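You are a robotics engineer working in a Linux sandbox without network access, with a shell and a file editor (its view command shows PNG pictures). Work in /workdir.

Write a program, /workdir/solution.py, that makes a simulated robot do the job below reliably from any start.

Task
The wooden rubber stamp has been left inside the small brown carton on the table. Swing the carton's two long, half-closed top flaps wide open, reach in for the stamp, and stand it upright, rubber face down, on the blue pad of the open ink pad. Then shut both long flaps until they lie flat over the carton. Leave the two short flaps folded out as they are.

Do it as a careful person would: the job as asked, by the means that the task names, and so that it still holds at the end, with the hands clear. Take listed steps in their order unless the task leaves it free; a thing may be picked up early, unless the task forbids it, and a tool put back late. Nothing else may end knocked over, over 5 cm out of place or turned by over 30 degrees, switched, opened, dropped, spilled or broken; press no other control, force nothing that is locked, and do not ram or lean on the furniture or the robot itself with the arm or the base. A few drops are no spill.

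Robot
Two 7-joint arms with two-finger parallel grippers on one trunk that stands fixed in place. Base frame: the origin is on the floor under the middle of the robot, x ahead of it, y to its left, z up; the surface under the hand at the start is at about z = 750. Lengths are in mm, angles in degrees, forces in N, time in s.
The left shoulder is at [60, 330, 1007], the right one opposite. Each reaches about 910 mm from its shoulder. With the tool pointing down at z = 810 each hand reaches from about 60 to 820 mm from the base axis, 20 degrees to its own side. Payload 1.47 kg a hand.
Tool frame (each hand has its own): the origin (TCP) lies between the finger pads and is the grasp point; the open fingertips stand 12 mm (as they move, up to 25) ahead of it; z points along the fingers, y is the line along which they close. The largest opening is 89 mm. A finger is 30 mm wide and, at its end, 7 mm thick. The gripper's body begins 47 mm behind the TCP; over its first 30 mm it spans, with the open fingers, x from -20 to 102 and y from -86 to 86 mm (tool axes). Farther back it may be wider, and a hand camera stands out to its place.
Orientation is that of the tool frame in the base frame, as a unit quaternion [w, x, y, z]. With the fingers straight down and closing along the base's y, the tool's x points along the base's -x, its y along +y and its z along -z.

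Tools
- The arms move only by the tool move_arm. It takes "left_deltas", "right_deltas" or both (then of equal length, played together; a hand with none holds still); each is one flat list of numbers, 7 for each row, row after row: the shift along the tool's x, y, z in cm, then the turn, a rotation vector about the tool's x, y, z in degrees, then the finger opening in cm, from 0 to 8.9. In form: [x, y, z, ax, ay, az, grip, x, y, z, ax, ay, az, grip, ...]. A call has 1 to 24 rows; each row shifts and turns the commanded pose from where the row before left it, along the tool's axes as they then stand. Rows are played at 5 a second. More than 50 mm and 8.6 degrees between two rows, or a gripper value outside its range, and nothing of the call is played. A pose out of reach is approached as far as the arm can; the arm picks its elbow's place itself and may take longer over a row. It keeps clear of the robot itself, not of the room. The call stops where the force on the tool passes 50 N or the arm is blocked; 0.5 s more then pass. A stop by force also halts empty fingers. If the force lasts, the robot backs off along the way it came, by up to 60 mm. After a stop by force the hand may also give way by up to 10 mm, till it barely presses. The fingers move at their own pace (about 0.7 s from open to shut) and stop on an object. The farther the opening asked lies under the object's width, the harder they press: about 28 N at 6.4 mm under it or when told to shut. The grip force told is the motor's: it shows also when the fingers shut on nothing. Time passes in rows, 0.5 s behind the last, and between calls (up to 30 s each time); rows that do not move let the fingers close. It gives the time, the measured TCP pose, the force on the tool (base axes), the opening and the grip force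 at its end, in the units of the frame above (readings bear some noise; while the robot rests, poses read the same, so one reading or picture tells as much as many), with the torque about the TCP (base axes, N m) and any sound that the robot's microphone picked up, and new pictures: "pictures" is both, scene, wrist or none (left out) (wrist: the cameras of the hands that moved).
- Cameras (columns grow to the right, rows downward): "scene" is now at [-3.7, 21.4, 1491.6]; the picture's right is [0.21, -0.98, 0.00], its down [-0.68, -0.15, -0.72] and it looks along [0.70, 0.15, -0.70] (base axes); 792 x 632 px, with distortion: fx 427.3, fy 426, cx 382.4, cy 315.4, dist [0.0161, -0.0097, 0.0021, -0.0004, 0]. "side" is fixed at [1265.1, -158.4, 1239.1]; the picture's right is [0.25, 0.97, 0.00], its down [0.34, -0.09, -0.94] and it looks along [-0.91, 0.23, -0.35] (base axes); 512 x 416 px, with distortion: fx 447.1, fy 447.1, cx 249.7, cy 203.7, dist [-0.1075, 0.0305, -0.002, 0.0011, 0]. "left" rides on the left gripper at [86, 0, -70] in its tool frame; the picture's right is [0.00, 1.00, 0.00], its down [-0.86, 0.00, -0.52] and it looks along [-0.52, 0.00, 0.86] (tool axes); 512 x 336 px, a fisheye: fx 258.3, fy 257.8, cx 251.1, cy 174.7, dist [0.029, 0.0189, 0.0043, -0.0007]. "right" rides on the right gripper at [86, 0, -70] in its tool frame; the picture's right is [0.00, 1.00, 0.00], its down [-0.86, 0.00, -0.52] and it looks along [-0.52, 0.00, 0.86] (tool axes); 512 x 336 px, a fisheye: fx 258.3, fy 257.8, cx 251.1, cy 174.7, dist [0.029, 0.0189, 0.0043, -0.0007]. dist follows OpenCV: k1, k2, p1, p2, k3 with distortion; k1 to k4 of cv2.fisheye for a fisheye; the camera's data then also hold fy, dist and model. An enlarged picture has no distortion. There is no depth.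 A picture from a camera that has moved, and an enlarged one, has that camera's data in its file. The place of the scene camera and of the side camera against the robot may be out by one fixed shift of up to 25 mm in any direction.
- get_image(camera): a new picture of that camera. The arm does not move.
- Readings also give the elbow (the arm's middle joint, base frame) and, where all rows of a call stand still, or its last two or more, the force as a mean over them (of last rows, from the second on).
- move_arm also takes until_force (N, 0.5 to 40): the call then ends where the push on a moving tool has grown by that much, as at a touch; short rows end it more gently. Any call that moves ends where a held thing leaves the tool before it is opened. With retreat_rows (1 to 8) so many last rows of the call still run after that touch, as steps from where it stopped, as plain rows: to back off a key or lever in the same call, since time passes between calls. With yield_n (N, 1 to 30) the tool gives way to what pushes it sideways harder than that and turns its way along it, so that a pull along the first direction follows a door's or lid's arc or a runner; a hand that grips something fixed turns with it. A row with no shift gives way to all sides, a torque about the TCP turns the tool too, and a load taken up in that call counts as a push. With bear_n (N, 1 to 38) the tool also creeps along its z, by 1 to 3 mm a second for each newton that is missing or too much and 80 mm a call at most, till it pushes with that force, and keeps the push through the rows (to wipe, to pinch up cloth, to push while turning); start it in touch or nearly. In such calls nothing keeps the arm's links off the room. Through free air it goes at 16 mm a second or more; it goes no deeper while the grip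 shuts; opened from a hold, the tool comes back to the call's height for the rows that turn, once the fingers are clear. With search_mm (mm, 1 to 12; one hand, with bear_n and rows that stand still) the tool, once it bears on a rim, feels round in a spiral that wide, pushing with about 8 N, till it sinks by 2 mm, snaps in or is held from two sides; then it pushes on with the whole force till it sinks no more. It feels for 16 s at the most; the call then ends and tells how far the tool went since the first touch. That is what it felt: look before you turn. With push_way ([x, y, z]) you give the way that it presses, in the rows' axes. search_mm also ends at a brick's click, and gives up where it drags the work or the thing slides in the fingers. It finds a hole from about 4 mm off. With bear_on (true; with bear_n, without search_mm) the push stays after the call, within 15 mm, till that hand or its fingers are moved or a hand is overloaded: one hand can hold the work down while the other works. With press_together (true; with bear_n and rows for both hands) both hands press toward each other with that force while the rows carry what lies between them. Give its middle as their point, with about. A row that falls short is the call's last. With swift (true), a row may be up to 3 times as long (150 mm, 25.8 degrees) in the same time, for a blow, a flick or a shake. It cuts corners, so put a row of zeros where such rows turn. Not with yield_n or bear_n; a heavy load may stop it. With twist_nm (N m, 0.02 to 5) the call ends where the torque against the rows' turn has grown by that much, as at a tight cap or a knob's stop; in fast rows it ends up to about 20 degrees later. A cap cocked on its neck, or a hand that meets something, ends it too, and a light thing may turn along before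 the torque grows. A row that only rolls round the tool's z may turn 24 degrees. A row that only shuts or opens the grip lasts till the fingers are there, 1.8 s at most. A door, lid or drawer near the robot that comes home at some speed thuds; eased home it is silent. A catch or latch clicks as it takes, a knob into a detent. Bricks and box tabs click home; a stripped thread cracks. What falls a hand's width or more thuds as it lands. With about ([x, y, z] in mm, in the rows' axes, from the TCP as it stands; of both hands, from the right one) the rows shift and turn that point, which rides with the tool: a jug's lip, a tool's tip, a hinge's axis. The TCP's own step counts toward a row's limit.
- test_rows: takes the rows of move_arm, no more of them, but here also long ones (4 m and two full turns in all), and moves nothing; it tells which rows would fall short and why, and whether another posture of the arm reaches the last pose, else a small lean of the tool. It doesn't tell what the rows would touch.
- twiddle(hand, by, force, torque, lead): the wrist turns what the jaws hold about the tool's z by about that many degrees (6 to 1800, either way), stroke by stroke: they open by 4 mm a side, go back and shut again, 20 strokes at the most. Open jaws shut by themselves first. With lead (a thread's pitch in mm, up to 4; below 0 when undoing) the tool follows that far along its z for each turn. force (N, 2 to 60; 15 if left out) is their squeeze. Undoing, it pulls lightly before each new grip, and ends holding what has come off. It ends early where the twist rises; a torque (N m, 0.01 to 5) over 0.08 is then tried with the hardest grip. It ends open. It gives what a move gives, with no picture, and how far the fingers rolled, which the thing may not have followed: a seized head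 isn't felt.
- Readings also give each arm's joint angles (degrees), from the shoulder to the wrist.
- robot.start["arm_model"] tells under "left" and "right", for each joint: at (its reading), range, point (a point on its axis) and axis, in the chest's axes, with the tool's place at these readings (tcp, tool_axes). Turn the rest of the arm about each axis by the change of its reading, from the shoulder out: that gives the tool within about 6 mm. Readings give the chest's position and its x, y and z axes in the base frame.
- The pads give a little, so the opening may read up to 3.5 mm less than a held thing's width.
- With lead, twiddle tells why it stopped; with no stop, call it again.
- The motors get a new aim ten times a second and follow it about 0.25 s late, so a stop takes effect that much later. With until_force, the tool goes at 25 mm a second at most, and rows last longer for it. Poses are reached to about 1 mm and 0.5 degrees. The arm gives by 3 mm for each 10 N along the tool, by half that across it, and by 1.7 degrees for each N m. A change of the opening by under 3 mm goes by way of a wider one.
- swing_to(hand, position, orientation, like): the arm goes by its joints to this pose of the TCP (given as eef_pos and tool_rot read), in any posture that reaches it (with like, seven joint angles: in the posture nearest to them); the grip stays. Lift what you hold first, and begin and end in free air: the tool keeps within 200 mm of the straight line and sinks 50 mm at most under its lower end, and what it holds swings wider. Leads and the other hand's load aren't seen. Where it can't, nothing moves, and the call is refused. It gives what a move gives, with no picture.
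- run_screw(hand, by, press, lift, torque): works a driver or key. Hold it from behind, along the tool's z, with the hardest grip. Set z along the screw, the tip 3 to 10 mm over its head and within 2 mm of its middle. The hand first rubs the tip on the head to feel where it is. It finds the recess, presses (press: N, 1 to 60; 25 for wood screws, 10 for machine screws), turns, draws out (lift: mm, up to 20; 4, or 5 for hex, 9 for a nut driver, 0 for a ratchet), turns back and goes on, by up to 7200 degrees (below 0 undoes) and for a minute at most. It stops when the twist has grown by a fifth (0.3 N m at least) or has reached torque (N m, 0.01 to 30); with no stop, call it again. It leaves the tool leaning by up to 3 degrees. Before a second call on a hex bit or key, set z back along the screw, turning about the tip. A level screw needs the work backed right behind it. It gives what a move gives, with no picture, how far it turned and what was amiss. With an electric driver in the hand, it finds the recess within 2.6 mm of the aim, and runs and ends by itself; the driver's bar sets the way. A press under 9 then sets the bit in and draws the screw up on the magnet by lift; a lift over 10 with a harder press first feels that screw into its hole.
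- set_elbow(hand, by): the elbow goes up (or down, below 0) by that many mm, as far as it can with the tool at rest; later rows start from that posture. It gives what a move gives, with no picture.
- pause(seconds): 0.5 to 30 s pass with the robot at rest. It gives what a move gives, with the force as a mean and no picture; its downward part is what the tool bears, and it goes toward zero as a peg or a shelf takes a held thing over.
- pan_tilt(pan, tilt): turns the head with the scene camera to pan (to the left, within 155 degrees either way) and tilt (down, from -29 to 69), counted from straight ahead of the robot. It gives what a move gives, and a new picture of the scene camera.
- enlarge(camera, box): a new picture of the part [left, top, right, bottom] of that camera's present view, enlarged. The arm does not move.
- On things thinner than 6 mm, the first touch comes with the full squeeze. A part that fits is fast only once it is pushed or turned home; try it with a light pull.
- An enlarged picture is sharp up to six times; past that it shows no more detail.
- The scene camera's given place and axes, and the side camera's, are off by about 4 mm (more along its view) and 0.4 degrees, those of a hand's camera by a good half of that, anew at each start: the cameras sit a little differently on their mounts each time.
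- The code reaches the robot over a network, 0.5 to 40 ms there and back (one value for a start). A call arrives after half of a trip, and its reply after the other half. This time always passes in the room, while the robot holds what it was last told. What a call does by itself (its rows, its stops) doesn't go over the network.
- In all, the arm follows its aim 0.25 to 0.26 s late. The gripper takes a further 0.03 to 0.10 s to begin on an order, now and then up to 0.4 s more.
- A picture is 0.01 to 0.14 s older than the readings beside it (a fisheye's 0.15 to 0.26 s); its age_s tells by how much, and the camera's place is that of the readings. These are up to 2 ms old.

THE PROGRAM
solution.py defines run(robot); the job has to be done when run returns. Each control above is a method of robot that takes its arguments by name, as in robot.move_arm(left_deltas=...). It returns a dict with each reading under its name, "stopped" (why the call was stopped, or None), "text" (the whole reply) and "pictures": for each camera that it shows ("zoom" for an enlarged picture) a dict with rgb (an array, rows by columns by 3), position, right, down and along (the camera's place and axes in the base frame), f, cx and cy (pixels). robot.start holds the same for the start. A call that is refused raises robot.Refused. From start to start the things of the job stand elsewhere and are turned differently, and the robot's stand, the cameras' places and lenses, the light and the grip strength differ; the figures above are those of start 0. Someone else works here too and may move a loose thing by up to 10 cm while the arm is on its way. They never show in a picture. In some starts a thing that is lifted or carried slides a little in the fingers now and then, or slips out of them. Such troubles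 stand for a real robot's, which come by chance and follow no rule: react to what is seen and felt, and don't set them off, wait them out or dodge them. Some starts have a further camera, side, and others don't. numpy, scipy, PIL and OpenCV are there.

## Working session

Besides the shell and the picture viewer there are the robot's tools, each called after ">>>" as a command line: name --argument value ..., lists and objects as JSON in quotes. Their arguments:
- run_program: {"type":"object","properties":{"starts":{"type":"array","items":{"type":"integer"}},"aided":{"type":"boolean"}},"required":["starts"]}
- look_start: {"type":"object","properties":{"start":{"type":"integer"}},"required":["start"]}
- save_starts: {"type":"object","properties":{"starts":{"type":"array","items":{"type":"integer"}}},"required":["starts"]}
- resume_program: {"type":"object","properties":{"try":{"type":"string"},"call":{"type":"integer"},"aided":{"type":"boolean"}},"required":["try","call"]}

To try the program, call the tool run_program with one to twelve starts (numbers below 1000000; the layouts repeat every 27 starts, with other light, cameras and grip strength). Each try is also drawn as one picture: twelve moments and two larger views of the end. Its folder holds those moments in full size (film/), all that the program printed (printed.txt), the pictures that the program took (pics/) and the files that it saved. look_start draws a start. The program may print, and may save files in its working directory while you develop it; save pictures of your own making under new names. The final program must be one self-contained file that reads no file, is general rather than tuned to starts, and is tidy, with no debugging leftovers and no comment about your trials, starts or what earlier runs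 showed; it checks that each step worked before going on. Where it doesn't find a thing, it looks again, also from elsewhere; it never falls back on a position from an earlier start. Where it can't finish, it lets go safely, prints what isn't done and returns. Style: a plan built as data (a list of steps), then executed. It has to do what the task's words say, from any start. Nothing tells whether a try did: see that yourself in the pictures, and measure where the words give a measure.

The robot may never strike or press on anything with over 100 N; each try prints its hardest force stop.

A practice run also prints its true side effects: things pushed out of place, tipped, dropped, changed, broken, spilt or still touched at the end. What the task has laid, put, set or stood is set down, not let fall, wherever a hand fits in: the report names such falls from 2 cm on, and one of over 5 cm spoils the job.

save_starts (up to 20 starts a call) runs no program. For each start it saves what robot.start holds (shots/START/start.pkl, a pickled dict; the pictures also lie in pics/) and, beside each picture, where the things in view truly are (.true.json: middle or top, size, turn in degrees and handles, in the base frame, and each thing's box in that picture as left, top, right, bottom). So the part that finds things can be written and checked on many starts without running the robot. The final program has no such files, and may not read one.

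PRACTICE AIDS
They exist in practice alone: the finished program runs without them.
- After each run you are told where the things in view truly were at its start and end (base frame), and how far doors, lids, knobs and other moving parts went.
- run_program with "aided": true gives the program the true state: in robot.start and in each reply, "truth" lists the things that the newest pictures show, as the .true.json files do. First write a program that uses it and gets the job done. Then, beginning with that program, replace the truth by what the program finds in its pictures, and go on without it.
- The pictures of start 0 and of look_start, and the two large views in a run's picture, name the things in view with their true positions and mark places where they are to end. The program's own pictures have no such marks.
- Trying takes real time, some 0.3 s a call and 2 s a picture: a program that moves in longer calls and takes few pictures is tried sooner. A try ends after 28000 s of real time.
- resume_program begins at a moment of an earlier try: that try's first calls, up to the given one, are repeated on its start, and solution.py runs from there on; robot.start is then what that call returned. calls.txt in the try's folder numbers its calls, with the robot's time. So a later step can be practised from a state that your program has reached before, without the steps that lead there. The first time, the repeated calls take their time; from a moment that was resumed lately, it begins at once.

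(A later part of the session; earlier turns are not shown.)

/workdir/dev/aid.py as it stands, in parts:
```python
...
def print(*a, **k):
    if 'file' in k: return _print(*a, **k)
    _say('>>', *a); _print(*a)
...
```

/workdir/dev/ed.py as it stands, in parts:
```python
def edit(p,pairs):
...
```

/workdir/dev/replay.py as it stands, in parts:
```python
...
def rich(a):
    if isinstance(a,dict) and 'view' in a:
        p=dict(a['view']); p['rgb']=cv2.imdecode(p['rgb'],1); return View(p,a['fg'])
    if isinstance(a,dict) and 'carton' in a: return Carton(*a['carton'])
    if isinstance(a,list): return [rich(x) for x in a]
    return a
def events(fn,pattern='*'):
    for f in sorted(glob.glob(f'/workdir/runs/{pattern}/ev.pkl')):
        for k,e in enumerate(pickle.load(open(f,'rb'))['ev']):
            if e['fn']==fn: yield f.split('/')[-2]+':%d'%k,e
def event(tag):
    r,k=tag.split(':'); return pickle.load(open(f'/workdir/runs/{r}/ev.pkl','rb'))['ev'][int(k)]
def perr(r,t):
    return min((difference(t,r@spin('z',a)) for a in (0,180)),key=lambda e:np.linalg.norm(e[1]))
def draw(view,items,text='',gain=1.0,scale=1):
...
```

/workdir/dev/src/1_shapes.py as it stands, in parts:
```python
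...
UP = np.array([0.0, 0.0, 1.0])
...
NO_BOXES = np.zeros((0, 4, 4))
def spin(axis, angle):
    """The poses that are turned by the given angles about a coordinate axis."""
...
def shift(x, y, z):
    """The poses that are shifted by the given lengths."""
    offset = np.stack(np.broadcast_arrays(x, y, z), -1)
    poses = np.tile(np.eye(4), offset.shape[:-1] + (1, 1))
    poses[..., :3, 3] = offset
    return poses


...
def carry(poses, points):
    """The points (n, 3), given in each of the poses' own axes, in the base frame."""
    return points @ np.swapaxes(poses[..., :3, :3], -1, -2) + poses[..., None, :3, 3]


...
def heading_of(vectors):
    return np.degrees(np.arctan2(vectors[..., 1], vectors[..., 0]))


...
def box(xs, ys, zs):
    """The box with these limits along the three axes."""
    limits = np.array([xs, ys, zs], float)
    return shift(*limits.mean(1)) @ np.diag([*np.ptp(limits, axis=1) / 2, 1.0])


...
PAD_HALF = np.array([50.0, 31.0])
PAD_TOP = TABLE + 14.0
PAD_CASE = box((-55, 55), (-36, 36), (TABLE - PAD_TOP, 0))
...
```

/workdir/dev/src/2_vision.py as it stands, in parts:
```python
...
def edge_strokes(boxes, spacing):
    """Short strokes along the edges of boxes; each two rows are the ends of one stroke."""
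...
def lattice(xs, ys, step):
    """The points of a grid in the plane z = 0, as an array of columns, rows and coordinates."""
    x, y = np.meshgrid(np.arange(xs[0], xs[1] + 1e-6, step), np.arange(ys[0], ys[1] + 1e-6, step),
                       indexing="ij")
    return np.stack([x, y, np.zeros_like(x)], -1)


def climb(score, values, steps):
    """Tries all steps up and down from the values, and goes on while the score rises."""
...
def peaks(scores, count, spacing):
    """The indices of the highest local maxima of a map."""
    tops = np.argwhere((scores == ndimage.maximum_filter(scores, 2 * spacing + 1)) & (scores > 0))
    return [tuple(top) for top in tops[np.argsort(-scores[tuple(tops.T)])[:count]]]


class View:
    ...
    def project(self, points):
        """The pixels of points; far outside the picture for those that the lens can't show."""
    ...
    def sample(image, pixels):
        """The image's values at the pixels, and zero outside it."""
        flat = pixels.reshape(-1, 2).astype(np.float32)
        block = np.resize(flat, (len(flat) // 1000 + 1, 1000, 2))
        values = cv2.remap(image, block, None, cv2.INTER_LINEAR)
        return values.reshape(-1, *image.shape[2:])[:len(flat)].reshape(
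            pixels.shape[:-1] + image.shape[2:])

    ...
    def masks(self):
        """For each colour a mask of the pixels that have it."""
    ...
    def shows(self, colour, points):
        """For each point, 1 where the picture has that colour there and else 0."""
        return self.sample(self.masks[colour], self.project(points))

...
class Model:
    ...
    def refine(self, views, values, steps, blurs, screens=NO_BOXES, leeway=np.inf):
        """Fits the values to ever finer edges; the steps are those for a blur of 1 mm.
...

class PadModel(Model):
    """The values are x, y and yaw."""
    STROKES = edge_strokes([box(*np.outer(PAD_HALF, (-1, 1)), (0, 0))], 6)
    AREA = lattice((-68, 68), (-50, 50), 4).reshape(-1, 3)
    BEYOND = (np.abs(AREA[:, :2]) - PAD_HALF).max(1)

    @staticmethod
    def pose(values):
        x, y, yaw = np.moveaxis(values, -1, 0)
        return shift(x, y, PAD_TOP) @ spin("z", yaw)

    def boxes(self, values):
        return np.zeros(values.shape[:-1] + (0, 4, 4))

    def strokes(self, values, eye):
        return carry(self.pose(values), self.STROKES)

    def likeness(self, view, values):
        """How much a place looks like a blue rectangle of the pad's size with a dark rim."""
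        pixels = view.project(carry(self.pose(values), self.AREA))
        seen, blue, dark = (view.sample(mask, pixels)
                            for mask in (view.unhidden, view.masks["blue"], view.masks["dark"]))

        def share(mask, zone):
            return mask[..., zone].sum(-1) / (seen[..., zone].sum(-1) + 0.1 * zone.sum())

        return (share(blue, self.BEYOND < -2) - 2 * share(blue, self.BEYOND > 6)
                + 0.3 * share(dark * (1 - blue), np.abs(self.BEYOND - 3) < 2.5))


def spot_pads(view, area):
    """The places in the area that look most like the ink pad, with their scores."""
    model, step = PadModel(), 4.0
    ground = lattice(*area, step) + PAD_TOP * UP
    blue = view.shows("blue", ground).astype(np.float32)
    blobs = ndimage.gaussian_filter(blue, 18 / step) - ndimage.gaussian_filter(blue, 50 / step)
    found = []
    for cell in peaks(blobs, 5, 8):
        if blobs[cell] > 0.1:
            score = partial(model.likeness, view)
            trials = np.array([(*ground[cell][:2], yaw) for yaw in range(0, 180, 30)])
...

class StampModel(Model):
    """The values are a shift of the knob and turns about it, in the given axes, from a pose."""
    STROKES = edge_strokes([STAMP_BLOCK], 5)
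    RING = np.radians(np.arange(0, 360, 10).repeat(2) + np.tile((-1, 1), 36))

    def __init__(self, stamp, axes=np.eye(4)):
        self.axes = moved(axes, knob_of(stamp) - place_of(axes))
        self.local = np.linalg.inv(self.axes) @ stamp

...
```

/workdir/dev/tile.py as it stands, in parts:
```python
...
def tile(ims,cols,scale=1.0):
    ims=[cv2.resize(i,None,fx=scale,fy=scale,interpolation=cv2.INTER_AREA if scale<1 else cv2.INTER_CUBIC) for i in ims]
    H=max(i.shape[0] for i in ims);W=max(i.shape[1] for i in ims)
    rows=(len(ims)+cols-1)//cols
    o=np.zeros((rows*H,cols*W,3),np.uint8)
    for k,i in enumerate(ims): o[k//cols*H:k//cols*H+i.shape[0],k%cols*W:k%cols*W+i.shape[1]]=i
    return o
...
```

```bash
cd /workdir && cat dev/src/5_steps.py
```

```text
# ---------------------------------------------------------------------------------------------
# What is known of the things, and how more is found out

WATCH_HEIGHT = 1200.0
LOOKOUTS = ((540, 300), (600, 160), (600, 480), (420, 160))


def has_moved(before, after, length, angle):
    """Whether two poses of a thing that looks the same turned by 180 degrees differ by that much."""
    return all(differ(before, after @ spin("z", turn), length, angle) for turn in (0, 180))


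class Job:
    """The places of carton, ink pad and stamp as last seen, and the means to see them anew."""

    def __init__(self, robot):
        self.arms = Arms(robot)
        self.cameras = Cameras(robot, self.arms)
        self.heights = HeightMap()
        self.overviews = list(self.cameras.first.values())
        self.carton = self.pad = self.stamp = None
        self.holder = self.held = self.last_place = None

    def room(self, side=None, moving_flap=None, stamp=True):
        """What a hand must keep off, apart from a flap that it moves."""
        boxes = [NO_BOXES]
        if self.carton:
            boxes.append(np.delete(self.carton.boxes, FLAP_INDEX.get(moving_flap, []), 0))
        if self.pad is not None:
            boxes.append([self.pad @ PAD_CASE])
        if stamp and self.stamp is not None:
            boxes.append(self.stamp @ STAMP_BOXES)
        if side:
            boxes.append(self.arms.pose(-side) @ hand_boxes(self.arms.width(-side)))
        return Room(np.concatenate(boxes), self.heights)

    def load(self, side):
        return self.held @ STAMP_BOXES if side == self.holder else NO_BOXES

    def aim_camera(self, side, eye, target):
        """Takes an empty hand, with its fingers open, to where its camera has this view."""
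        tool = camera_at(np.array(eye, float), target) @ np.linalg.inv(self.cameras.mounts[side])
        if differ(self.arms.aims[side], tool, 25, 10):
            self.arms.travel(side, tool, self.room(side), self.load(side))
        if side != self.holder:
            self.arms.grip(side, WIDEST)
            if self.arms.twisted(side):
                self.arms.swing(side, tool)

    def watch(self, side, beyond=-np.inf):
        """Parks a hand high on its own side of the carton, at least so far out, facing it."""
        x = min(self.carton.x - 40, 590)
        y = side * min(max(side * self.carton.y + 175, beyond), 600)
        self.aim_camera(side, (x, y, WATCH_HEIGHT), (x, y - side * 60, RIM))

    def go(self, side, tool, then=(), alone=True):
        """Takes a hand through free air to a pose, once the other hand has made way."""
        farthest = max(-side * (pose @ shift(0, 0, back))[1, 3]
                       for pose in (tool, *then) for back in (0, -WRIST_BEHIND))
        if alone and -side * self.arms.aims[-side][1, 3] < farthest + 190:
            self.watch(-side, farthest + 290)
        self.arms.travel(side, tool, self.room(side), self.load(side), then)

    def close_ups(self, points, margin, count=3):
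        """Yields enlarged pictures of the points and all round them, from one place after another."""
        side = self.holder or (LEFT if points[:, 1].mean() > self.pad_divide() else RIGHT)
        around = points.mean(0) + CORNERS * np.append(np.ptp(points, axis=0)[:2] / 2 + margin, 30)
        shunned = []
        for _ in range(count):
            parts = np.concatenate([hand_boxes(WIDEST), self.load(side)])
            self.go(side, plan_look(side, self.cameras.mounts[side], points, self.room(stamp=False),
                                    parts, self.arms.aims[side], shunned))
            if side != self.holder:
                self.arms.grip(side, WIDEST)
            view = self.cameras.close_up(side, around).past(self.arms.pose(side) @ self.load(side))
            shunned.append(view.eye)
            yield view

    def pad_divide(self):
        """The y that parts the hands' fields; the hand on the pad's side gets the carton too."""
        if self.pad is None:
            return 0.0
        return self.carton.y + (-1 if self.pad[1, 3] > self.carton.y else 1) * CARTON_WIDTH / 2

    def sweep(self):
        """Yields new wide pictures of the table, from one pair of lookouts after another."""
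        for x, y in LOOKOUTS:
            for side in HANDS:
                self.aim_camera(side, (x, side * y, WATCH_HEIGHT), (x, side * y, TABLE))
            yield [self.cameras.wide(name) for name in HANDS.values()]
        yield [self.cameras.from_head(pan, 48) for pan in (-25, 25)]

    def see_carton(self, flaps=tuple(HANDS)):
        """Measures the carton from both sides, and searches the table if it isn't there."""
        sweep = self.sweep()
        while True:
            if self.carton:
                for side in HANDS:
                    self.watch(side)
                views = [self.cameras.wide(name) for name in HANDS.values()]
                carton = fit_carton(views, self.carton, flaps)
                if carton:
                    self.carton = carton
                    self.overviews += views
                    return
            views = next(sweep, None)
            if views is None:
                raise Snag("the carton isn't seen")
            self.carton = spot_carton(views, self.carton or HALF_SHUT, 400) or self.carton

    def pad_in(self, view, near, reach):
        """The pad as a view shows it past the carton and the stamp, or None."""
        stamp = NO_BOXES if self.stamp is None else self.stamp @ STAMP_BOXES
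        return fit_pad(view.past(np.concatenate([self.carton.boxes, stamp])), near, reach)

    def see_pad(self):
        """Measures the pad from close by: where it was, else wherever something like it shows."""
        def leads():
            if self.pad is not None:
                yield place_of(self.pad)
            for views in chain([self.overviews] if self.pad is None else [], self.sweep()):
                found = [entry for view in views
                         for entry in spot_pads(view.past(self.carton.boxes), WORK_AREA)]
                score, values = max(found, key=lambda entry: entry[0], default=(0, None))
                if score > 0.6:
                    yield np.append(values[:2], PAD_TOP)

        for lead in leads():
            for view in self.close_ups(lead + lattice((-40, 40), (-40, 40), 20).reshape(-1, 3), 120, 2):
                pad = self.pad_in(view, lead, 120)
                if pad is not None:
                    self.pad = pad
                    return
        raise Snag("the ink pad isn't seen")

    def stamp_in(self, view, near, reach):
        """The resting stamp as a view shows it, or None."""
        grounds = [(self.carton.frame @ shift(0, 0, CARD), CARTON_HALF), (self.pad, PAD_HALF + 5),
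                   (shift(0, 0, TABLE), np.array([np.inf, np.inf]))]
        return find_stamp(view, near, reach, grounds, self.carton.boxes)

    def see_stamp(self):
        """Measures the stamp from close by: where it was last, in the carton, else on the table."""
        def leads():
            if self.last_place is not None:
                yield self.last_place, 60
            yield np.array([self.carton.x, self.carton.y, TABLE + 30]), 125

        self.stamp = None
        for lead, reach in leads():
            patch = lattice((-reach / 2, reach / 2), (-30, 30), 15).reshape(-1, 3)
            for view in self.close_ups(lead + patch, reach / 2 + 20, 2):
                self.stamp = self.stamp_in(view, lead, reach)
                if self.stamp is not None:
                    self.last_place = place_of(self.stamp @ shift(0, 0, 30))
                    return view
        raise Snag("the stamp isn't seen")


# ---------------------------------------------------------------------------------------------
# The steps

WIDE_OPEN, OPEN_ENOUGH, FOLDED_IN, FLAT_ENOUGH = 167.0, 155.0, 72.0, 5.0
HALF_SHUT = Carton(600.0, 0.0, 0.0, 45.0, 45.0)


def survey(job):
    """Brings the arms into their working posture and finds the carton, the pad and the rest."""
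    for side in HANDS:
        job.arms.swing(side, easy_pose(side, tool_turn(0, LOOKING_DOWN)))
    job.overviews += [job.cameras.wide(name) for name in HANDS.values()]
    job.carton = spot_carton(job.overviews, HALF_SHUT, 400)
    job.see_carton()
    job.see_pad()
    job.overviews.append(job.cameras.wide(HANDS[LEFT if job.pad[1, 3] > job.carton.y else RIGHT]))
    by_hand = [view for view in job.overviews if view.picture.get("model") == "fisheye"]
    job.heights.carve(by_hand, job.carton, job.pad)


def swing_flaps(job, flaps, goal):
    """Pushes long flaps to the goal angle with shut fingers, one hand to a flap, all at once."""
    arms, pushes = job.arms, {}
    for flap in flaps:
        sides = HANDS if len(flaps) == 1 else [flap]
        push = plan_push(job.carton, flap, goal, job.room(moving_flap=flap), sides)
        pushes[push.side] = push
    for side, push in pushes.items():
        arms.grip(side, 0)
        job.go(side, push.hover, then=[push.entry, *push.arc], alone=len(pushes) == 1)
    before = job.carton
    job.carton = fit_carton([job.cameras.wide(name) for name in HANDS.values()], before, ()) or before
    if has_moved(before.frame, job.carton.frame, 7, 3):
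        raise Snag("the carton has moved")
    try:
        arms.move({side: [push.entry] for side, push in pushes.items()}, 15, until_force=4)
        if goal > 0:
            arms.follow({side: push.arc for side, push in pushes.items()}, 10, until_force=3)
        else:
            arms.move({push.side: push.arc[:-1]}, 10, until_force=3)
            arms.follow({push.side: [push.arc[-1], moved(push.arc[-1], -7 * UP)]}, 2, until_force=3.5)
        for flap in flaps:
            job.carton = job.carton.with_angle(flap, goal)
    finally:
        arms.follow({side: [arms.aims[side] @ shift(0, 0, -70)] for side in pushes}, 25)


def raise_flaps(job):
    """Folds the open flaps in together: pushed one by one, they would tip the empty carton."""
    swing_flaps(job, [flap for flap in HANDS if job.carton.angle(flap) >= UPRIGHT], FOLDED_IN)


def holds_knob(job, side):
    return abs(job.arms.width(side) - (2 * KNOB_RADIUS - 2)) < 6


def pick_stamp(job, route):
    """Takes the stamp by its knob, after a last look from just above it."""
    arms = job.arms
    side, tool, way = route.take(job.stamp)
    job.go(side, way[-1], then=[*way[::-1], tool])
    arms.grip(side, GRASP_OPENING)
    try:
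        arms.move({side: way[-2::-1]}, 20, until_force=6)
        middle = place_of(job.stamp @ shift(0, 0, 30))
        stamp = job.stamp_in(job.cameras.close_up(side, middle + 50 * CORNERS), knob_of(job.stamp), 20)
        if stamp is None or has_moved(job.stamp, stamp, 8, 12):
            raise Snag("the stamp has moved")
        tool = moved(tool, knob_of(stamp) - knob_of(job.stamp))
        arms.move({side: [tool @ shift(0, 0, -18), tool]}, 10, until_force=4)
        arms.grip(side, 0)
        if not holds_knob(job, side):
            arms.grip(side, GRASP_OPENING)
            raise Snag("the fingers missed the knob")
        job.holder, job.held, job.stamp = side, np.linalg.inv(arms.pose(side)) @ stamp, None
    finally:
        arms.follow({side: way}, 25)


def check_grip(job):
    """Makes sure that the stamp is still in the hand, and measures how it sits there."""
    side = job.holder
    tool = job.arms.pose(side)
    job.last_place = np.append(tool[:2, 3], TABLE + 20)
    if not holds_knob(job, side):
        job.holder = None
        raise Snag("the stamp has slipped out")
    view = job.cameras.close_up(side, carry(tool @ job.held, CORNERS * (65, 65, 40) + 20 * UP))
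    stamp = fit_held_stamp([view], tool @ job.held, tool)
    if stamp is not None:
        job.held = np.linalg.inv(tool) @ stamp
    return view.past(tool @ job.load(side))


def set_down(job, stamp, way):
    """Lowers the held stamp into this pose until it bears, lets go and draws the hand back."""
    arms, side = job.arms, job.holder
    tool = stamp @ np.linalg.inv(job.held)
    try:
        arms.move({side: [moved(tool, 12 * UP)]}, 15, until_force=3)
        if not arms.follow({side: [moved(tool, -9 * UP)]}, 3, until_force=2.5):
            raise Snag("the stamp met no ground")
        if not holds_knob(job, side):
            raise Snag("the stamp has slipped out")
        arms.grip(side, GRASP_OPENING + 4)
        job.holder, job.stamp, job.last_place = None, stamp, place_of(stamp @ shift(0, 0, 30))
    finally:
        arms.follow({side: way}, 20)


def move_stamp(job):
    """Takes the stamp to the pad, or to a free spot if it needs a new hold for that."""
    def route():
        return Route(job.pad, job.heights.free_spot(job.carton, job.pad), job.room(stamp=False))

    if not job.holder:
        pick_stamp(job, route())
    side = job.holder
    check_grip(job)
    stamp, tool, way = route().put(side, job.held)
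    job.go(side, way[-1], then=[*way[::-1], tool])
    job.arms.move({side: way[-2::-1]}, 20, until_force=5)
    held = job.held
    try:
        view = check_grip(job)
        if has_moved(held, job.held, 12, 10):
            raise Snag("the stamp has slid in the fingers")
        if within(job.pad, place_of(stamp)[None], PAD_HALF).all():
            pad = job.pad_in(view, place_of(job.pad), 20)
            if pad is None or has_moved(job.pad, pad, 7, 8):
                raise Snag("the ink pad has moved")
    except Snag:
        job.arms.follow({side: way}, 20)
        raise
    set_down(job, stamp, way)


def look_at_stamp(job):
    if job.holder and not holds_knob(job, job.holder):
        job.last_place = np.append(job.arms.pose(job.holder)[:2, 3], TABLE + 20)
        job.holder = None
    if job.holder:
        job.see_pad()
        return
    view = job.see_stamp()
    if within(job.pad, place_of(job.stamp)[None], PAD_HALF + 30).all():
        pad = job.pad_in(view, place_of(job.pad), 30)
        if pad is None:
            job.see_pad()
        else:
            job.pad = pad


def stamp_stands(job):
    """Whether the stamp stands upright with all of its rubber face on the blue pad."""
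    return (job.stamp is not None and job.stamp[2, 2] > 0.98
            and within(job.pad, carry(job.stamp @ STAMP_FACE, CORNERS), PAD_HALF - 2).all())


def hands_clear(job):
    return all(job.arms.pose(side)[2, 3] > RIM + 150 for side in HANDS)


def raise_hands(job):
    for side in HANDS:
        job.watch(side)


@dataclass(frozen=True)
class Step:
    """A goal: look, and while the goal isn't met, act and look again."""
    goal: str
    look: Callable
    met: Callable
    act: Callable
    attempts: int = 5


def flap_step(flap, opening):
    goal, verb = (WIDE_OPEN, "open") if opening else (0.0, "shut")
    return Step(f"{verb} the {HANDS[flap]} long flap", Job.see_carton,
                lambda job: (job.carton.angle(flap) >= OPEN_ENOUGH if opening
                             else job.carton.angle(flap) <= FLAT_ENOUGH),
                partial(swing_flaps, flaps=[flap], goal=goal))


PLAN = [
    Step("find the carton and the ink pad", lambda job: None, lambda job: job.heights.bare.any(), survey),
    flap_step(RIGHT, opening=True),
    flap_step(LEFT, opening=True),
    Step("stand the stamp on the ink pad", look_at_stamp, stamp_stands, move_stamp, 12),
    Step("fold both long flaps in", Job.see_carton,
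         lambda job: max(job.carton.left, job.carton.right) < UPRIGHT, raise_flaps),
    flap_step(LEFT, opening=False),
    flap_step(RIGHT, opening=False),
    Step("leave the stamp standing on the ink pad", look_at_stamp, stamp_stands, move_stamp),
    Step("take the hands clear", lambda job: None, hands_clear, raise_hands),
]


def carry_out(step, job, setbacks):
    """Returns None once the step's goal is met, else the last thing that went wrong."""
    trouble = "it was tried in vain"
    for attempt in range(step.attempts + 1):
        try:
            step.look(job)
            if step.met(job):
                return None
            if attempt < step.attempts:
                step.act(job)
        except setbacks as setback:
            trouble = str(setback)
            print(f"{step.goal}: {trouble}")
    return trouble


def run(robot):
    job = Job(robot)
    for index, step in enumerate(PLAN):
        trouble = carry_out(step, job, (Snag, robot.Refused))
        if trouble:
            print("Not done:", "; ".join(step.goal for step in PLAN[index:]), f"({trouble})")
            return
    print("Done.")
```

```bash
cd /workdir && cat dev/aid.py dev/replay.py dev/t_fit.py dev/t_plan.py dev/ed.py dev/build.py; ls dev runs
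```

```text
# ---- development aid (never part of the final program)
import pickle, time, traceback
np.set_printoptions(precision=1, suppress=True, linewidth=250)
_LOG = open('log.txt', 'w'); _EV = []; _T = {}; _S = {'n': 0, 'clock': 0, 'moves': []}
def _say(*a): print(*a, file=_LOG, flush=True)
def _note(d):
    for t in d.get('truth') or []:
        _T[t['name'] + ('T' if 'top' in t else '')] = dict(t, n=_S['n'])
    if 'clock' in d: _S['clock'] = d['clock']
    if 'left_eef_pos' in d: _S['last'] = d
def _tcarton():
    if 'small carton back flap' not in _T or 'small carton front flap' not in _T: return None
    b, f = _T['small carton back flap'], _T['small carton front flap']
    k = b if b['n'] >= f['n'] else f; s = 1 if k is b else -1
    ax = np.array(k['axis']); yaw = wrap(heading_of(ax), 180)
    c = np.array(k['pivot']) - s * 90 * spin('z', yaw)[:3, 1]
    return Carton(c[0], c[1], yaw, b['now'], f['now'])
def _tpad():
    if 'ink padT' not in _T: return None
    return shift(*_T['ink padT']['top']) @ spin('z', _T['ink padT']['yaw'])
def _tstamp():
    t = _T.get('rubber stamp')
    if not t: return None
    k = np.array(t['handles'][0]); z = unit(k - np.array(t['centre']))
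    if t.get('tilt', 0) < 1: z = UP
    x = spin('z', t['yaw'])[:3, 0]; x = unit(x - (x @ z) * z)
    p = shift(*(k - KNOB_HEIGHT * z)); p[:3, :3] = np.column_stack([x, np.cross(z, x), z]); return p
def _desc(t):
    a = t[:3, 2]; return '%s h%d t%d' % (t[:3, 3].round().astype(int), heading_of(t[:3, 0] + a), np.degrees(np.arccos(-a[2].clip(-1, 1))))
class _Proxy:
    def __init__(s, r): s._r = r; s.start = r.start; s.Refused = r.Refused; _note(r.start)
    def __getattr__(s, name):
        def call(**kw):
            before = {k: v for k, v in _T.items()}
            try: d = getattr(s._r, name)(**kw)
            except s._r.Refused as e: _say('  REFUSED', name, e); raise
            _S['n'] += 1; _note(d)
            if name == 'test_rows':
                if 'short' in d['text']: _say('  test:', d['text'][:200])
            elif 'left_eef_pos' in d:
                h = kw.get('hand') or ('left' if 'left_deltas' in kw else 'right')
                w, x, y, z = d[h + '_tool_rot']; p = shift(*d[h + '_eef_pos']); p[:3, :3] = Rotation.from_quat([x, y, z, w]).as_matrix()
                extra = ''
                st = _T.get('rubber stamp')
                if st and st['n'] == _S['n'] and np.linalg.norm(np.array(st['handles'][0]) - p[:3, 3]) < 30:
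                    l = np.linalg.inv(p) @ _tstamp(); extra = ' knob%s ax%s tilt %s' % (knob_of(l), (l[:3, 2] * 100).round(), st.get('tilt'))
                snd = [l for l in d['text'].splitlines() if 'sound' in l or 'heard' in l]
                _say(' ', _S['n'], '%.0fs' % d['clock'], name[:5], h[0], _desc(p), 'w%.1f' % d[h + '_gripper_width'], 'F%.1f' % np.linalg.norm(d[h + '_ft_force']),
                     'J', np.round(d[h + '_joint angles']).astype(int), 'e%d' % d[h + '_elbow'][2], (d['stopped'] or '')[:90] + extra, *snd)
            for k in ('rubber stamp', 'ink padT', 'small carton back flap'):
                key = {'rubber stamp': 'centre', 'ink padT': 'top'}.get(k, 'pivot')
                if k in before and np.linalg.norm(np.subtract(before[k][key], _T[k][key])) > 4 and not (k == 'rubber stamp' and _S.get('job') and _S['job'].holder):
                    _say('  MOVED', k, before[k][key], _T[k][key], _T[k].get('yaw'), _T[k].get('tilt'), 'since', before[k]['n'])
            return d
        return call
def _plain(a):
    if isinstance(a, View):
        pic = dict(a.picture); pic['rgb'] = cv2.imencode('.png', pic['rgb'])[1]
        return {'view': pic, 'fg': a.foreground}
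    if isinstance(a, Carton): return {'carton': a.values}
    if isinstance(a, (list, tuple)): return [_plain(x) for x in a]
    return a
def _perr(r, t):
    if r is None or t is None: return 'None' if r is None else 'no truth'
    o = min((difference(t, r @ spin('z', a)) for a in (0, 180)), key=lambda e: np.linalg.norm(e[1]))
    return '%s %s' % o
def _wrap(name, truth):
    real = globals()[name]
    def f(*a):
        t0 = time.process_time(); r = real(*a); t = truth(); dt = time.process_time() - t0
        _EV.append({'fn': name, 'n': _S['n'], 'args': _plain(a), 'result': _plain(r), 'truth': _plain(t), 'raw': dict(_T)})
        if name == 'fit_carton': err = (r and t and r.values - t.values, t and t.values) if t else r and r.values
        else: err = _perr(r, t) if t is not None else (None if r is None else _desc(r))
        _say(' ', name, len(_EV) - 1, 'err', err, '%.1fs' % dt)
        if MODE == 'aid' and t is not None:
            if name in ('fit_pad', 'find_stamp') and np.abs((knob_of(t) if name == 'find_stamp' else t[:3, 3])[:2] - a[1][:2]).max() > a[2] + 10: return None
            return t
        return r
    globals()[name] = f
_wrap('fit_carton', _tcarton); _wrap('fit_pad', _tpad); _wrap('find_stamp', _tstamp); _wrap('fit_held_stamp', _tstamp)
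_print = print
def print(*a, **k):
    if 'file' in k: return _print(*a, **k)
    _say('>>', *a); _print(*a)
_carry_out, _run = carry_out, run
def carry_out(step, job, *a):
    _S['job'] = job; _say('==', step.goal); return _carry_out(step, job, *a)
def run(robot):
    try: _run(_Proxy(robot))
    except Exception:
        _say(traceback.format_exc()); _print(traceback.format_exc()[-600:])
    finally:
        job = _S.get('job')
        pickle.dump({'ev': _EV, 'tops': job and job.heights.tops, 'bare': job and job.heights.bare}, open('ev.pkl', 'wb'))
        c = _tcarton(); _say('END', _S['clock'], c and c.values, _T.get('rubber stamp'), _T.get('ink padT'), 'cpu %.0f' % time.process_time())
import sys,pickle,glob,time
sys.path.insert(0,'/workdir/dev')
import lib
from lib import *
from tile import tile
np.set_printoptions(precision=1,suppress=True,linewidth=200)
def rich(a):
    if isinstance(a,dict) and 'view' in a:
        p=dict(a['view']); p['rgb']=cv2.imdecode(p['rgb'],1); return View(p,a['fg'])
    if isinstance(a,dict) and 'carton' in a: return Carton(*a['carton'])
    if isinstance(a,list): return [rich(x) for x in a]
    return a
def events(fn,pattern='*'):
    for f in sorted(glob.glob(f'/workdir/runs/{pattern}/ev.pkl')):
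        for k,e in enumerate(pickle.load(open(f,'rb'))['ev']):
            if e['fn']==fn: yield f.split('/')[-2]+':%d'%k,e
def event(tag):
    r,k=tag.split(':'); return pickle.load(open(f'/workdir/runs/{r}/ev.pkl','rb'))['ev'][int(k)]
def perr(r,t):
    return min((difference(t,r@spin('z',a)) for a in (0,180)),key=lambda e:np.linalg.norm(e[1]))
def draw(view,items,text='',gain=1.0,scale=1):
    im=(view.picture['rgb'][...,::-1]*gain).clip(0,255).astype(np.uint8).copy()
    im[view.unhidden==0]=(im[view.unhidden==0]*0.7+(60,0,0)).astype(np.uint8)
    im=cv2.resize(im,None,fx=scale,fy=scale,interpolation=cv2.INTER_CUBIC)
    for model,values,col,screens in items:
        p=view.project(model.strokes(values,view.eye))[::2][model.visible(view,values,screens)]
        for u in (p+.5)*scale-.5: cv2.circle(im,tuple(int(x) for x in u.round()),1,col,-1)
    cv2.putText(im,text,(4,14),0,.5,(0,255,255),1); return im
from replay import *
fn=sys.argv[1]; pat=sys.argv[2] if len(sys.argv)>2 else '*'
lim=float(sys.argv[3]) if len(sys.argv)>3 else 0
errs=[]
for tag,e in events(fn,pat):
    a=rich(e['args']); t=rich(e['truth'])
    if t is None: continue
    r=getattr(lib,fn)(*a)
    if r is None: print(tag,None); continue
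    if fn=='fit_carton': d=r.values-t.values
    else:
        o,w=perr(r,t); d=np.r_[o,w]
    errs.append(d)
    if np.abs(d).max()>lim: print(tag,d)
errs=np.array(errs); print(len(errs),'mean',errs.mean(0),'sd',errs.std(0),'max',np.abs(errs).max(0))
from t_start import *
def desc(t):
    a=t[:3,2]; return 'h%d t%d%s'%(heading_of(t[:3,0]+a),np.degrees(np.arccos(-a[2])),'' if t[2,0]>=0 else 'b')
for s in list(map(int,sys.argv[1:])) or range(27):
    cams,carton,pad=load(s)
    views=[v for k,v in cams.first.items() if k!='side' or s==8]
    hm=HeightMap(); hm.carve(views,carton,pad)
    t=time.time(); out=[]
    def room(c,flap=None,extra=NO_BOXES):
        b=c.boxes
        if flap: b=np.delete(b,FLAP_INDEX[flap],0)
        return Room(np.concatenate([b,[pad@PAD_CASE],extra]),hm)
    try:
        for flap in (RIGHT,LEFT):
            p=plan_push(carton,flap,168,room(carton,flap),HANDS); out.append('%s %s %.1f'%(HANDS[p.side][0],desc(p.hover),p.cost)); carton=carton.with_angle(flap,168)
        t1=time.time()
        stamp=carton.frame@shift(0,0,4)@spin('z',-90)
        route=Route(pad,hm.free_spot(carton,pad),room(carton))
        for k in range(3):
            side,tool,way=route.take(stamp)
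            held=np.linalg.inv(tool)@stamp
            stamp,tool2,way2=route.put(side,held)
            out.append('[%s %s c%.0f-> %s c%.0f %s ask%.0f]'%(HANDS[side][0],desc(tool),route.room.clearance(tool[None],hand_boxes(52))[0],desc(tool2),route.room.clearance(tool2[None],hand_boxes(52))[0],'back' if abs(way2[0,2,3]-tool2[2,3]-45)>1 else '',wrap(heading_of(stamp[:3,0])-heading_of(pad[:3,0]),180)))
            if stamp[2,3]>760 and stamp[2,2]>.9: break
        t2=time.time()
        for flap in (LEFT,RIGHT):
            p=plan_push(carton,flap,45,room(carton,flap,stamp@STAMP_BOXES),[flap]); out.append('%s %s %.1f'%(HANDS[p.side][0],desc(p.hover),p.cost))
        carton=replace(carton,left=45,right=45)
        for flap in (LEFT,RIGHT):
            p=plan_push(carton,flap,0,room(carton,flap,stamp@STAMP_BOXES),HANDS); out.append('%s %s %.1f'%(HANDS[p.side][0],desc(p.hover),p.cost)); carton=carton.with_angle(flap,0)
        out.append('%.1f %.1f %.1f'%(t1-t,t2-t1,time.time()-t2))
    except Snag as e: out.append(str(e))
    print(s,'|'.join(out),flush=True)
def edit(p,pairs):
    p='/workdir/dev/src/'+p if '/' not in p else p
    s=open(p).read()
    for a,b in pairs:
        if isinstance(a,tuple):
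            i=s.index(a[0]); j=s.index(a[1],i) if a[1] else len(s)
            s=s[:i]+b+s[j:]
        else:
            assert s.count(a)==1,(s.count(a),a)
            s=s.replace(a,b)
    open(p,'w').write(s)
"""python3 dev/build.py [aid|log] : writes solution.py (with the dev aid appended if asked) and dev/lib.py"""
import sys,glob
src=''.join(open(f).read() for f in sorted(glob.glob('/workdir/dev/src/[0-9]_*.py')))
open('/workdir/dev/lib.py','w').write(src)
if len(sys.argv)>1 and sys.argv[1]!='lib':
    src+='\n\nMODE=%r\n'%sys.argv[1]+open('/workdir/dev/aid.py').read()
if len(sys.argv)<2 or sys.argv[1]!='lib':
    open('/workdir/solution.py','w').write(src)
print(len(src.splitlines()),'lines')
dev:
aid.py
build.py
col.py
e1.py
e2.py
e3.py
e4.py
e5.py
ed.py
explib.py
geo.py
kin.py
lib.py
m0.png
m1.png
m2.png
mont.py
replay.py
src
summ.py
t.png
t2.png
t_fit.py
t_plan.py
t_start.py
tile.py

runs:
003_start16
004_start1
005_start1
006_start0
006_start11
006_start2
006_start4
006_start5
006_start8
008_start8
009_start0
009_start16
010_start15
010_start3
010_start9
011_start15
011_start20
011_start3
011_start9
```

```bash
cd /workdir/dev && python3 build.py lib && cat tile.py && cat > t_pad.py <<'E'
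from replay import *
ims=[]
for tag in ['009_start16:16','009_start16:18','011_start20:12','011_start3:12','011_start9:16','011_start15:18']:
    e=event(tag); a=rich(e['args']); t=e['truth']
    v,near,reach=a
    found=spot_pads(v,[(at-reach,at+reach) for at in near[:2]])
    tv=np.array([t[0,3],t[1,3],heading_of(t[:3,0])])
    print(tag,reach,[(round(s,2),x) for s,x in found],tv,PadModel().likeness(v,tv))
    im=draw(v,[(PadModel(),tv,(0,255,0),NO_BOXES)],tag)
    m=np.dstack([v.masks['blue'],v.masks['dark'],v.masks['cloth']])*255
    ims+=[cv2.resize(im,(400,int(400*im.shape[0]/im.shape[1]))),cv2.resize(m.astype(np.uint8),(400,int(400*im.shape[0]/im.shape[1])))]
cv2.imwrite('t.png',tile(ims,4))
E
python3 t_pad.py
```

```text
1472 lines
import sys,cv2,numpy as np
def tile(ims,cols,scale=1.0):
    ims=[cv2.resize(i,None,fx=scale,fy=scale,interpolation=cv2.INTER_AREA if scale<1 else cv2.INTER_CUBIC) for i in ims]
    H=max(i.shape[0] for i in ims);W=max(i.shape[1] for i in ims)
    rows=(len(ims)+cols-1)//cols
    o=np.zeros((rows*H,cols*W,3),np.uint8)
    for k,i in enumerate(ims): o[k//cols*H:k//cols*H+i.shape[0],k%cols*W:k%cols*W+i.shape[1]]=i
    return o
if __name__=='__main__':
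    out,cols,scale=sys.argv[1],int(sys.argv[2]),float(sys.argv[3])
    ims=[]
    for f in sys.argv[4:]:
        i=cv2.imread(f); cv2.putText(i,f.split('/')[-1][:-4],(4,14),0,.5,(0,255,255),1); ims.append(i)
    cv2.imwrite(out,tile(ims,cols,scale))
009_start16:16 20 [] [585.  77. -19.] 0.9789448428830024
009_start16:18 30 [(0.56, array([566.,  71.,  72.])), (0.55, array([563.,  71.,  74.])), (0.51, array([571.,  88.,  70.])), (0.51, array([571.,  91.,  72.]))] [586.  76. -19.] 0.9072828521363396
011_start20:12 20 [] [773. 171. 150.] 0.9541131843275678
011_start3:12 20 [] [736. 177. 116.] 1.0620929552867193
011_start9:16 20 [] [742. 135.  62.] 1.1086958300908678
011_start15:18 30 [(0.95, array([630., 103.,  90.])), (0.4, array([627.,  42.,  84.]))] [633.  96. -85.] 0.8210783761619891
```

View /workdir/dev/t.png

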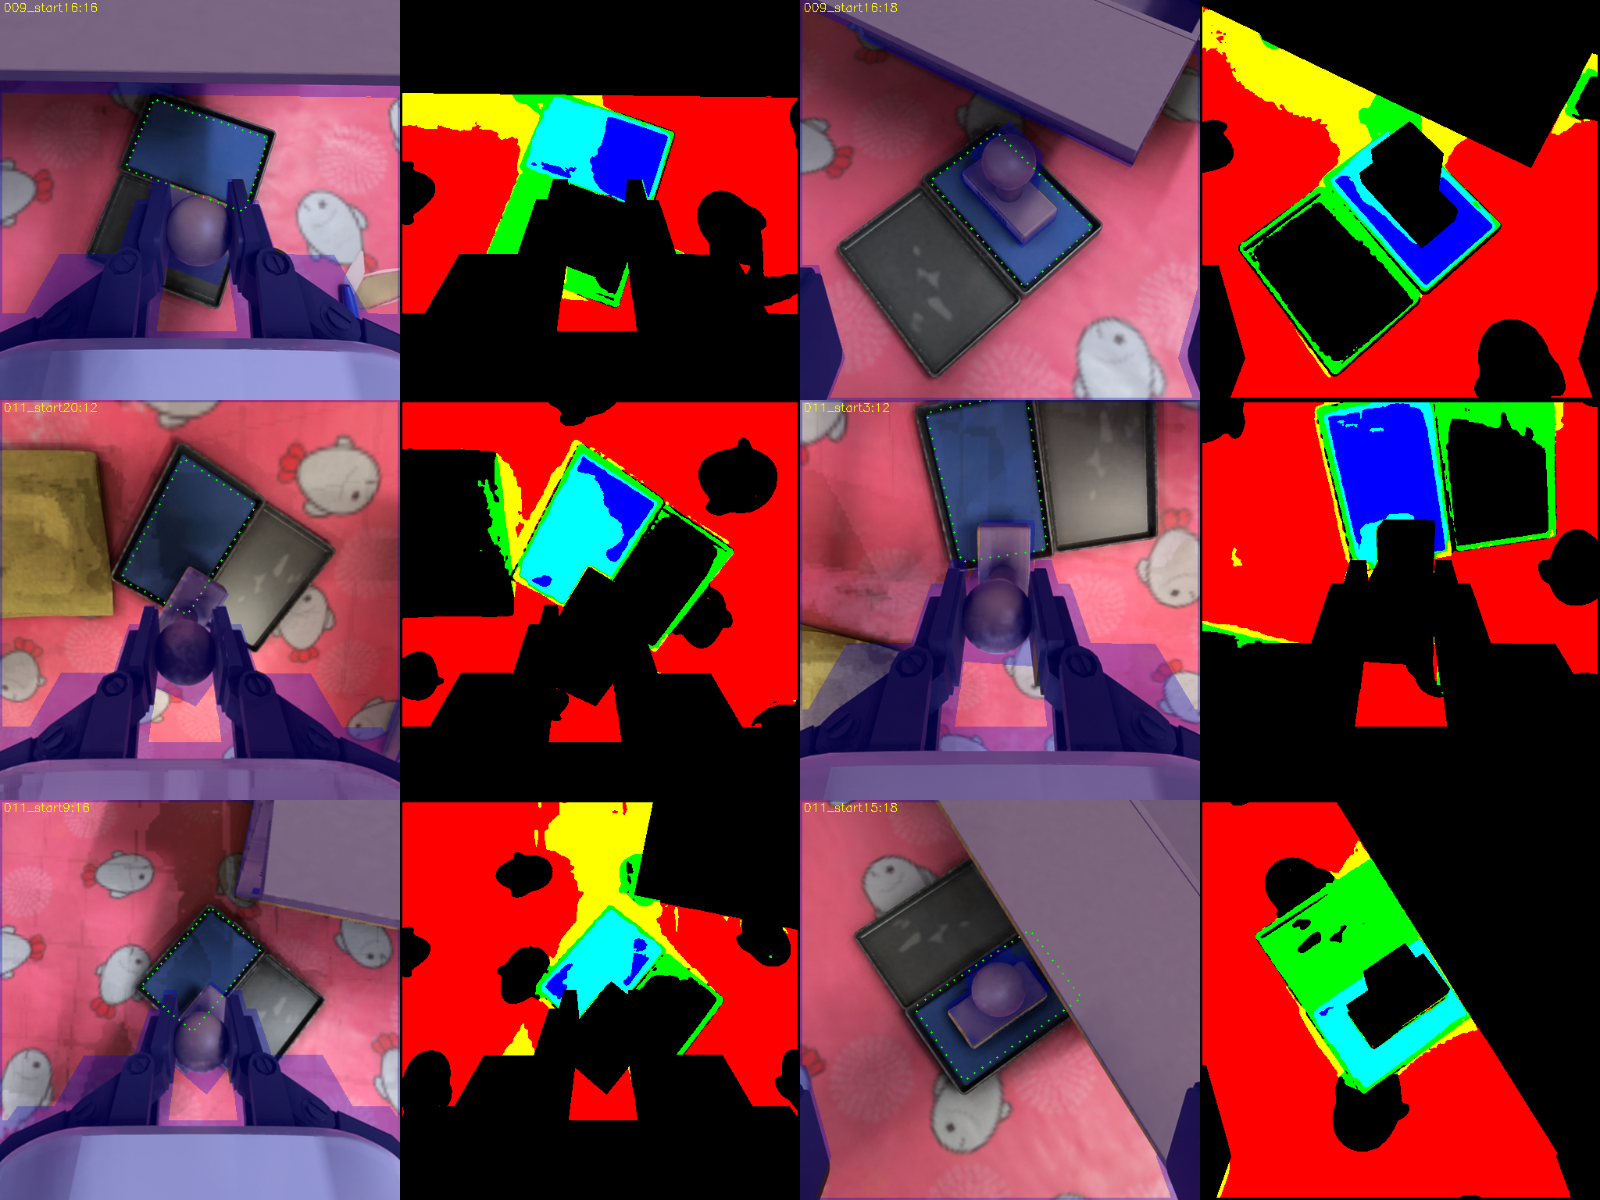

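```bash
cd /workdir/dev && cat > /tmp/e.py <<'E'
import sys; sys.path.insert(0,'/workdir/dev')
from ed import edit
edit('2_vision.py',[
(('class PadModel','class StampModel'),'''class PadModel(Model):
    """The values are a shift and a turn on the table, from a pose."""
    STROKES = edge_strokes([box(*np.outer(PAD_HALF, (-1, 1)), (0, 0))], 6)
    AREA = lattice((-68, 68), (-50, 50), 4).reshape(-1, 3)
    BEYOND = (np.abs(AREA[:, :2]) - PAD_HALF).max(1)

    def __init__(self, pad):
        self.pad = pad

    def pose(self, values):
        x, y, yaw = np.moveaxis(values, -1, 0)
        return self.pad @ shift(x, y, 0) @ spin("z", yaw)

    def boxes(self, values):
        return np.zeros(values.shape[:-1] + (0, 4, 4))

    def strokes(self, values, eye):
        return carry(self.pose(values), self.STROKES)

    def likeness(self, view, values):
        """How much a place looks like a blue rectangle of the pad's size with a dark rim."""
        pixels = view.project(carry(self.pose(values), self.AREA))
        seen, blue, dark = (view.sample(mask, pixels)
                            for mask in (view.unhidden, view.masks["blue"], view.masks["dark"]))

        def share(mask, zone):
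            return mask[..., zone].sum(-1) / (seen[..., zone].sum(-1) + 0.1 * zone.sum())

        return (share(blue, self.BEYOND < -2) - 2 * share(blue, self.BEYOND > 6)
                + 0.3 * share(dark * (1 - blue), np.abs(self.BEYOND - 3) < 2.5))


def spot_blobs(view, colour, area, level, size):
    """The middles of the most distinct patches of a colour and a size, at a level over an area."""
    step = 4.0
    ground = lattice(*area, step) + level * UP
    mask = view.shows(colour, ground).astype(np.float32)
    blobs = (ndimage.gaussian_filter(mask, 0.25 * size / step, mode="constant")
             - ndimage.gaussian_filter(mask, 0.7 * size / step, mode="constant"))
    return [ground[cell] for cell in peaks(blobs, 5, 8) if blobs[cell] > 0.1]


def spot_pad(views, area):
    """Roughly the pose of the ink pad in the area, or None if nothing there looks like it."""
    found = []
    for view in views:
        for middle in spot_blobs(view, "blue", area, PAD_TOP, 72):
            model = PadModel(shift(*middle))
            score = partial(model.likeness, view)
            trials = np.array([(0.0, 0.0, yaw) for yaw in range(0, 180, 30)])
            for values in trials[np.argsort(-score(trials))[:2]]:
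                for steps in ((8, 8, 12), (3, 3, 4)):
                    values = climb(score, values, steps)
                found.append((score(values), model.pose(values)))
    likeness, pad = max(found, key=lambda entry: entry[0], default=(0, None))
    return pad if likeness > 0.6 else None


def fit_pad(view, pad):
    """The exact pose of the ink pad where it is thought to be, or None if it isn't seen there."""
    model, leeway = PadModel(pad), np.array([6.0, 6.0, 8.0])
    values = climb(lambda trials: model.likeness(view, trials) - ((trials / leeway) ** 2).sum(-1) / 50,
                   np.zeros(3), (2, 2, 3))
    values = model.refine([view], values, (1, 1, 1.5), (1.5, 0.8), leeway=leeway)
    return model.pose(values) if model.likeness(view, values) > 0.65 else None


'''),
])
E
python3 /tmp/e.py && python3 build.py lib && cat > t_pad.py <<'E'
from replay import *
rng=np.random.default_rng(0); errs=[]
for tag,e in events('fit_pad','0[01][019]*'):
    a=rich(e['args']); t=e['truth']; v=a[0]
    out=[]
    if a[2]>50:
        p=spot_pad([v],[(at-120,at+120) for at in a[1][:2]]); r=fit_pad(v,p)
        out.append(np.r_[perr(r,t)][[0,1,5]])
    else:
        for sd in (0,3,3):
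            r=fit_pad(v,t@shift(*rng.normal(0,sd,2),0)@spin('z',rng.normal(0,sd)))
            out.append(None if r is None else np.r_[perr(r,t)][[0,1,5]])
        for off in ((15,0),(0,-15),(-30,10),(0,40)):
            p=t@shift(*off,0); r=fit_pad(v,p)
            out.append(None if r is None else '%.0f'%np.linalg.norm(perr(r,p)[0]))
    print(tag,a[2],*out)
E
python3 t_pad.py
```

```text
1481 lines
009_start0:1 120 [-0.9 -0.8  0.3]
009_start0:12 20 [ 0.3 -0.5 -0.6] [ 0.5 -0.7 -0.4] [ 0.7 -0.4 -0.9] 14 10 None None
009_start0:14 30 [-0.8 -0.9  0.2] [-0.9 -0.9  0.1] [-0.7 -0.9  0.1] 14 14 None None
009_start0:24 30 [-0.8 -1.2  0.2] [-0.4 -1.1 -0.1] [-0.6 -1.   0.1] 14 14 None None
009_start16:1 120 [ 0.6 -1.9  0.1]
009_start16:16 20 [-1.8 -2.1  0.4] [-1.8 -2.2  0.4] [-1.6 -2.1  0.6] 15 12 None None
009_start16:18 30 [ 0.2 -1.3  0.9] [ 0.3 -1.   0.7] [-0.9 -0.9 -0.1] 14 14 None None
009_start16:28 30 [-0.3 -0.9  0. ] [-0.3 -0.7  0.2] [-0.3 -0.7  0.2] 15 14 None None
010_start15:1 120 [-2.5  2.5  0.8]
010_start3:1 120 [-1.6  1.2  0. ]
010_start9:1 120 [-1.3  0.5 -0.5]
011_start15:1 120 [-2.7  2.1  0.9]
011_start15:16 20 [-1.8  1.2  0.7] [-1.8  1.4  0.7] [-2.1  3.8  0.4] 6 14 None None
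011_start15:18 30 [-4.1  7.2  2.4] [-3.2  1.8  0.8] [-3.8 11.2 -1.4] None 12 22 None
011_start15:29 30 [-2.6  1.5  0.4] [-2.6  1.7  0.7] [-2.5  1.6  0.6] 17 12 None None
011_start20:1 120 [ 1.   0.4 -0.5]
011_start20:12 20 [ 2.7  0.7 -0.9] [ 2.8  0.8 -0.8] [ 2.9  0.9 -0.9] 12 13 24 None
011_start20:14 30 [ 0.8  0.4 -0.4] [ 1.   0.5 -0.3] [ 0.9  0.4 -0.6] 16 14 None None
011_start20:25 30 [ 0.9 -0.1 -0.5] [ 0.7 -0.  -0.4] [ 0.8 -0.  -0.2] 15 15 None None
011_start3:1 120 [-1.7  0.8  0.2]
011_start3:12 20 [0.6 1.3 0. ] [0.6 1.4 0.2] [0.4 1.3 0.1] 14 14 11 None
011_start3:14 30 [-0.9  1.9  0. ] [-0.9  2.   0.2] [-0.8  1.8  0.3] 13 15 None None
011_start3:25 30 [-1.6  0.6  0. ] [-1.4  0.6 -0.1] [-1.7  0.7 -0. ] 14 16 None None
011_start9:1 120 [-1.6  0.4 -0.5]
011_start9:16 20 [-1.3  1.  -0.6] [-1.3  1.  -0.6] [ 2.4  2.6 -2.5] 11 16 16 None
011_start9:18 30 [-3.6  0.7 -0.9] [-3.4  0.8 -0.7] [-3.4  0.6 -0.9] 13 17 None None
011_start9:29 30 [-1.1 -0.1 -0.3] [-1.2  0.1 -0.6] [-1.1 -0.2 -0.5] 15 16 None None
```

```bash
cd /workdir/dev && cat > /tmp/e.py <<'E'
import sys; sys.path.insert(0,'/workdir/dev')
from ed import edit
edit('2_vision.py',[
('''    STROKES = edge_strokes([box(*np.outer(PAD_HALF, (-1, 1)), (0, 0))], 6)
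''','''    STROKES = np.concatenate([edge_strokes([box(*np.outer(PAD_HALF, (-1, 1)), (0, 0))], 12),
                              edge_strokes([PAD_CASE], 6)])
'''),
('''        return np.zeros(values.shape[:-1] + (0, 4, 4))
''','''        return self.pose(values)[..., None, :, :] @ PAD_CASE
'''),
])
E
python3 /tmp/e.py && python3 build.py lib && python3 t_pad.py
```

```text
1482 lines
009_start0:1 120 [ 2.3  0.  -0.3]
009_start0:12 20 [ 1.4  0.6 -0.2] [ 1.4  0.7 -0.3] [ 1.5  0.9 -0.5] 13 15 None None
009_start0:14 30 [ 1.7 -0.2  0. ] [ 0.4 -0.4  0.2] [ 0.6 -0.4  0.3] 13 14 None None
009_start0:24 30 [ 2.4 -0.2  0.2] [ 2.6 -0.4  0.2] [ 2.6 -0.3  0.2] 13 15 None None
009_start16:1 120 [ 0.1 -2.3  0.1]
009_start16:16 20 [-0.9 -2.4 -0.9] [-0.9 -2.4 -1. ] [-1.1 -2.6 -0.7] 15 12 None None
009_start16:18 30 [-0.3 -2.7  0. ] [-0.7 -2.6 -0.3] [-0.2 -2.7 -0.1] 15 12 None None
009_start16:28 30 [-1.  -1.2  0. ] [-0.3  0.1  0.2] [-0.8 -1.2  0.2] 15 13 None None
010_start15:1 120 [-2.   2.6  0.8]
010_start3:1 120 [-0.6  1.6  0. ]
010_start9:1 120 [-0.1  0.3 -1.4]
011_start15:1 120 [-2.   2.1  0.9]
011_start15:16 20 [-3.   4.8  0.9] [-2.9  4.9  0.5] [-2.8  4.6  0.9] 4 15 None None
011_start15:18 30 [-1.6  0.8  0.7] [-2.5  0.6 -0.2] [-2.7  9.4 -1.7] 16 13 17 None
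011_start15:29 30 [-1.7  1.7  1. ] [-1.7  1.6  0.9] [-1.7  1.6  1. ] 17 14 None None
011_start20:1 120 [ 1.9  0.9 -0.4]
011_start20:12 20 [2.6 0.5 0. ] [2.9 0.4 0.1] [ 2.4  0.7 -0.1] 17 13 16 None
011_start20:14 30 [ 2.1  0.8 -0.4] [ 2.2  0.8 -0.3] [ 2.   0.7 -0.5] 16 13 None None
011_start20:25 30 [ 1.8  0.4 -0.4] [ 1.9  0.4 -0.4] [ 2.   0.3 -0.2] 17 14 None None
011_start3:1 120 [-0.7  0.8  0.2]
011_start3:12 20 [1.4 1.7 0. ] [1.4 1.7 0.2] [1.5 1.9 0.1] 14 13 12 None
011_start3:14 30 [0.1 1.9 0. ] [0.2 1.9 0.2] [ 0.2  1.8 -0.2] 13 14 None None
011_start3:25 30 [-0.5  1.   0. ] [-0.5  0.9 -0.1] [-0.7  0.7 -0. ] 14 15 None None
011_start9:1 120 [ 0.3  1.3 -0.3]
011_start9:16 20 [-1.8 -1.7  1.8] [-1.9 -1.7  2.1] [-0.1  2.2  0.6] 12 13 21 None
011_start9:18 30 [ 0.4 -0.8 -0.5] [ 0.6 -0.7 -0.2] [-2.6  0.7  0.8] 12 14 None None
011_start9:29 30 [-0.3 -0.2 -0.4] [-0.1 -0.2 -0.3] [-0.3 -0.2 -0.4] 14 15 None None
```

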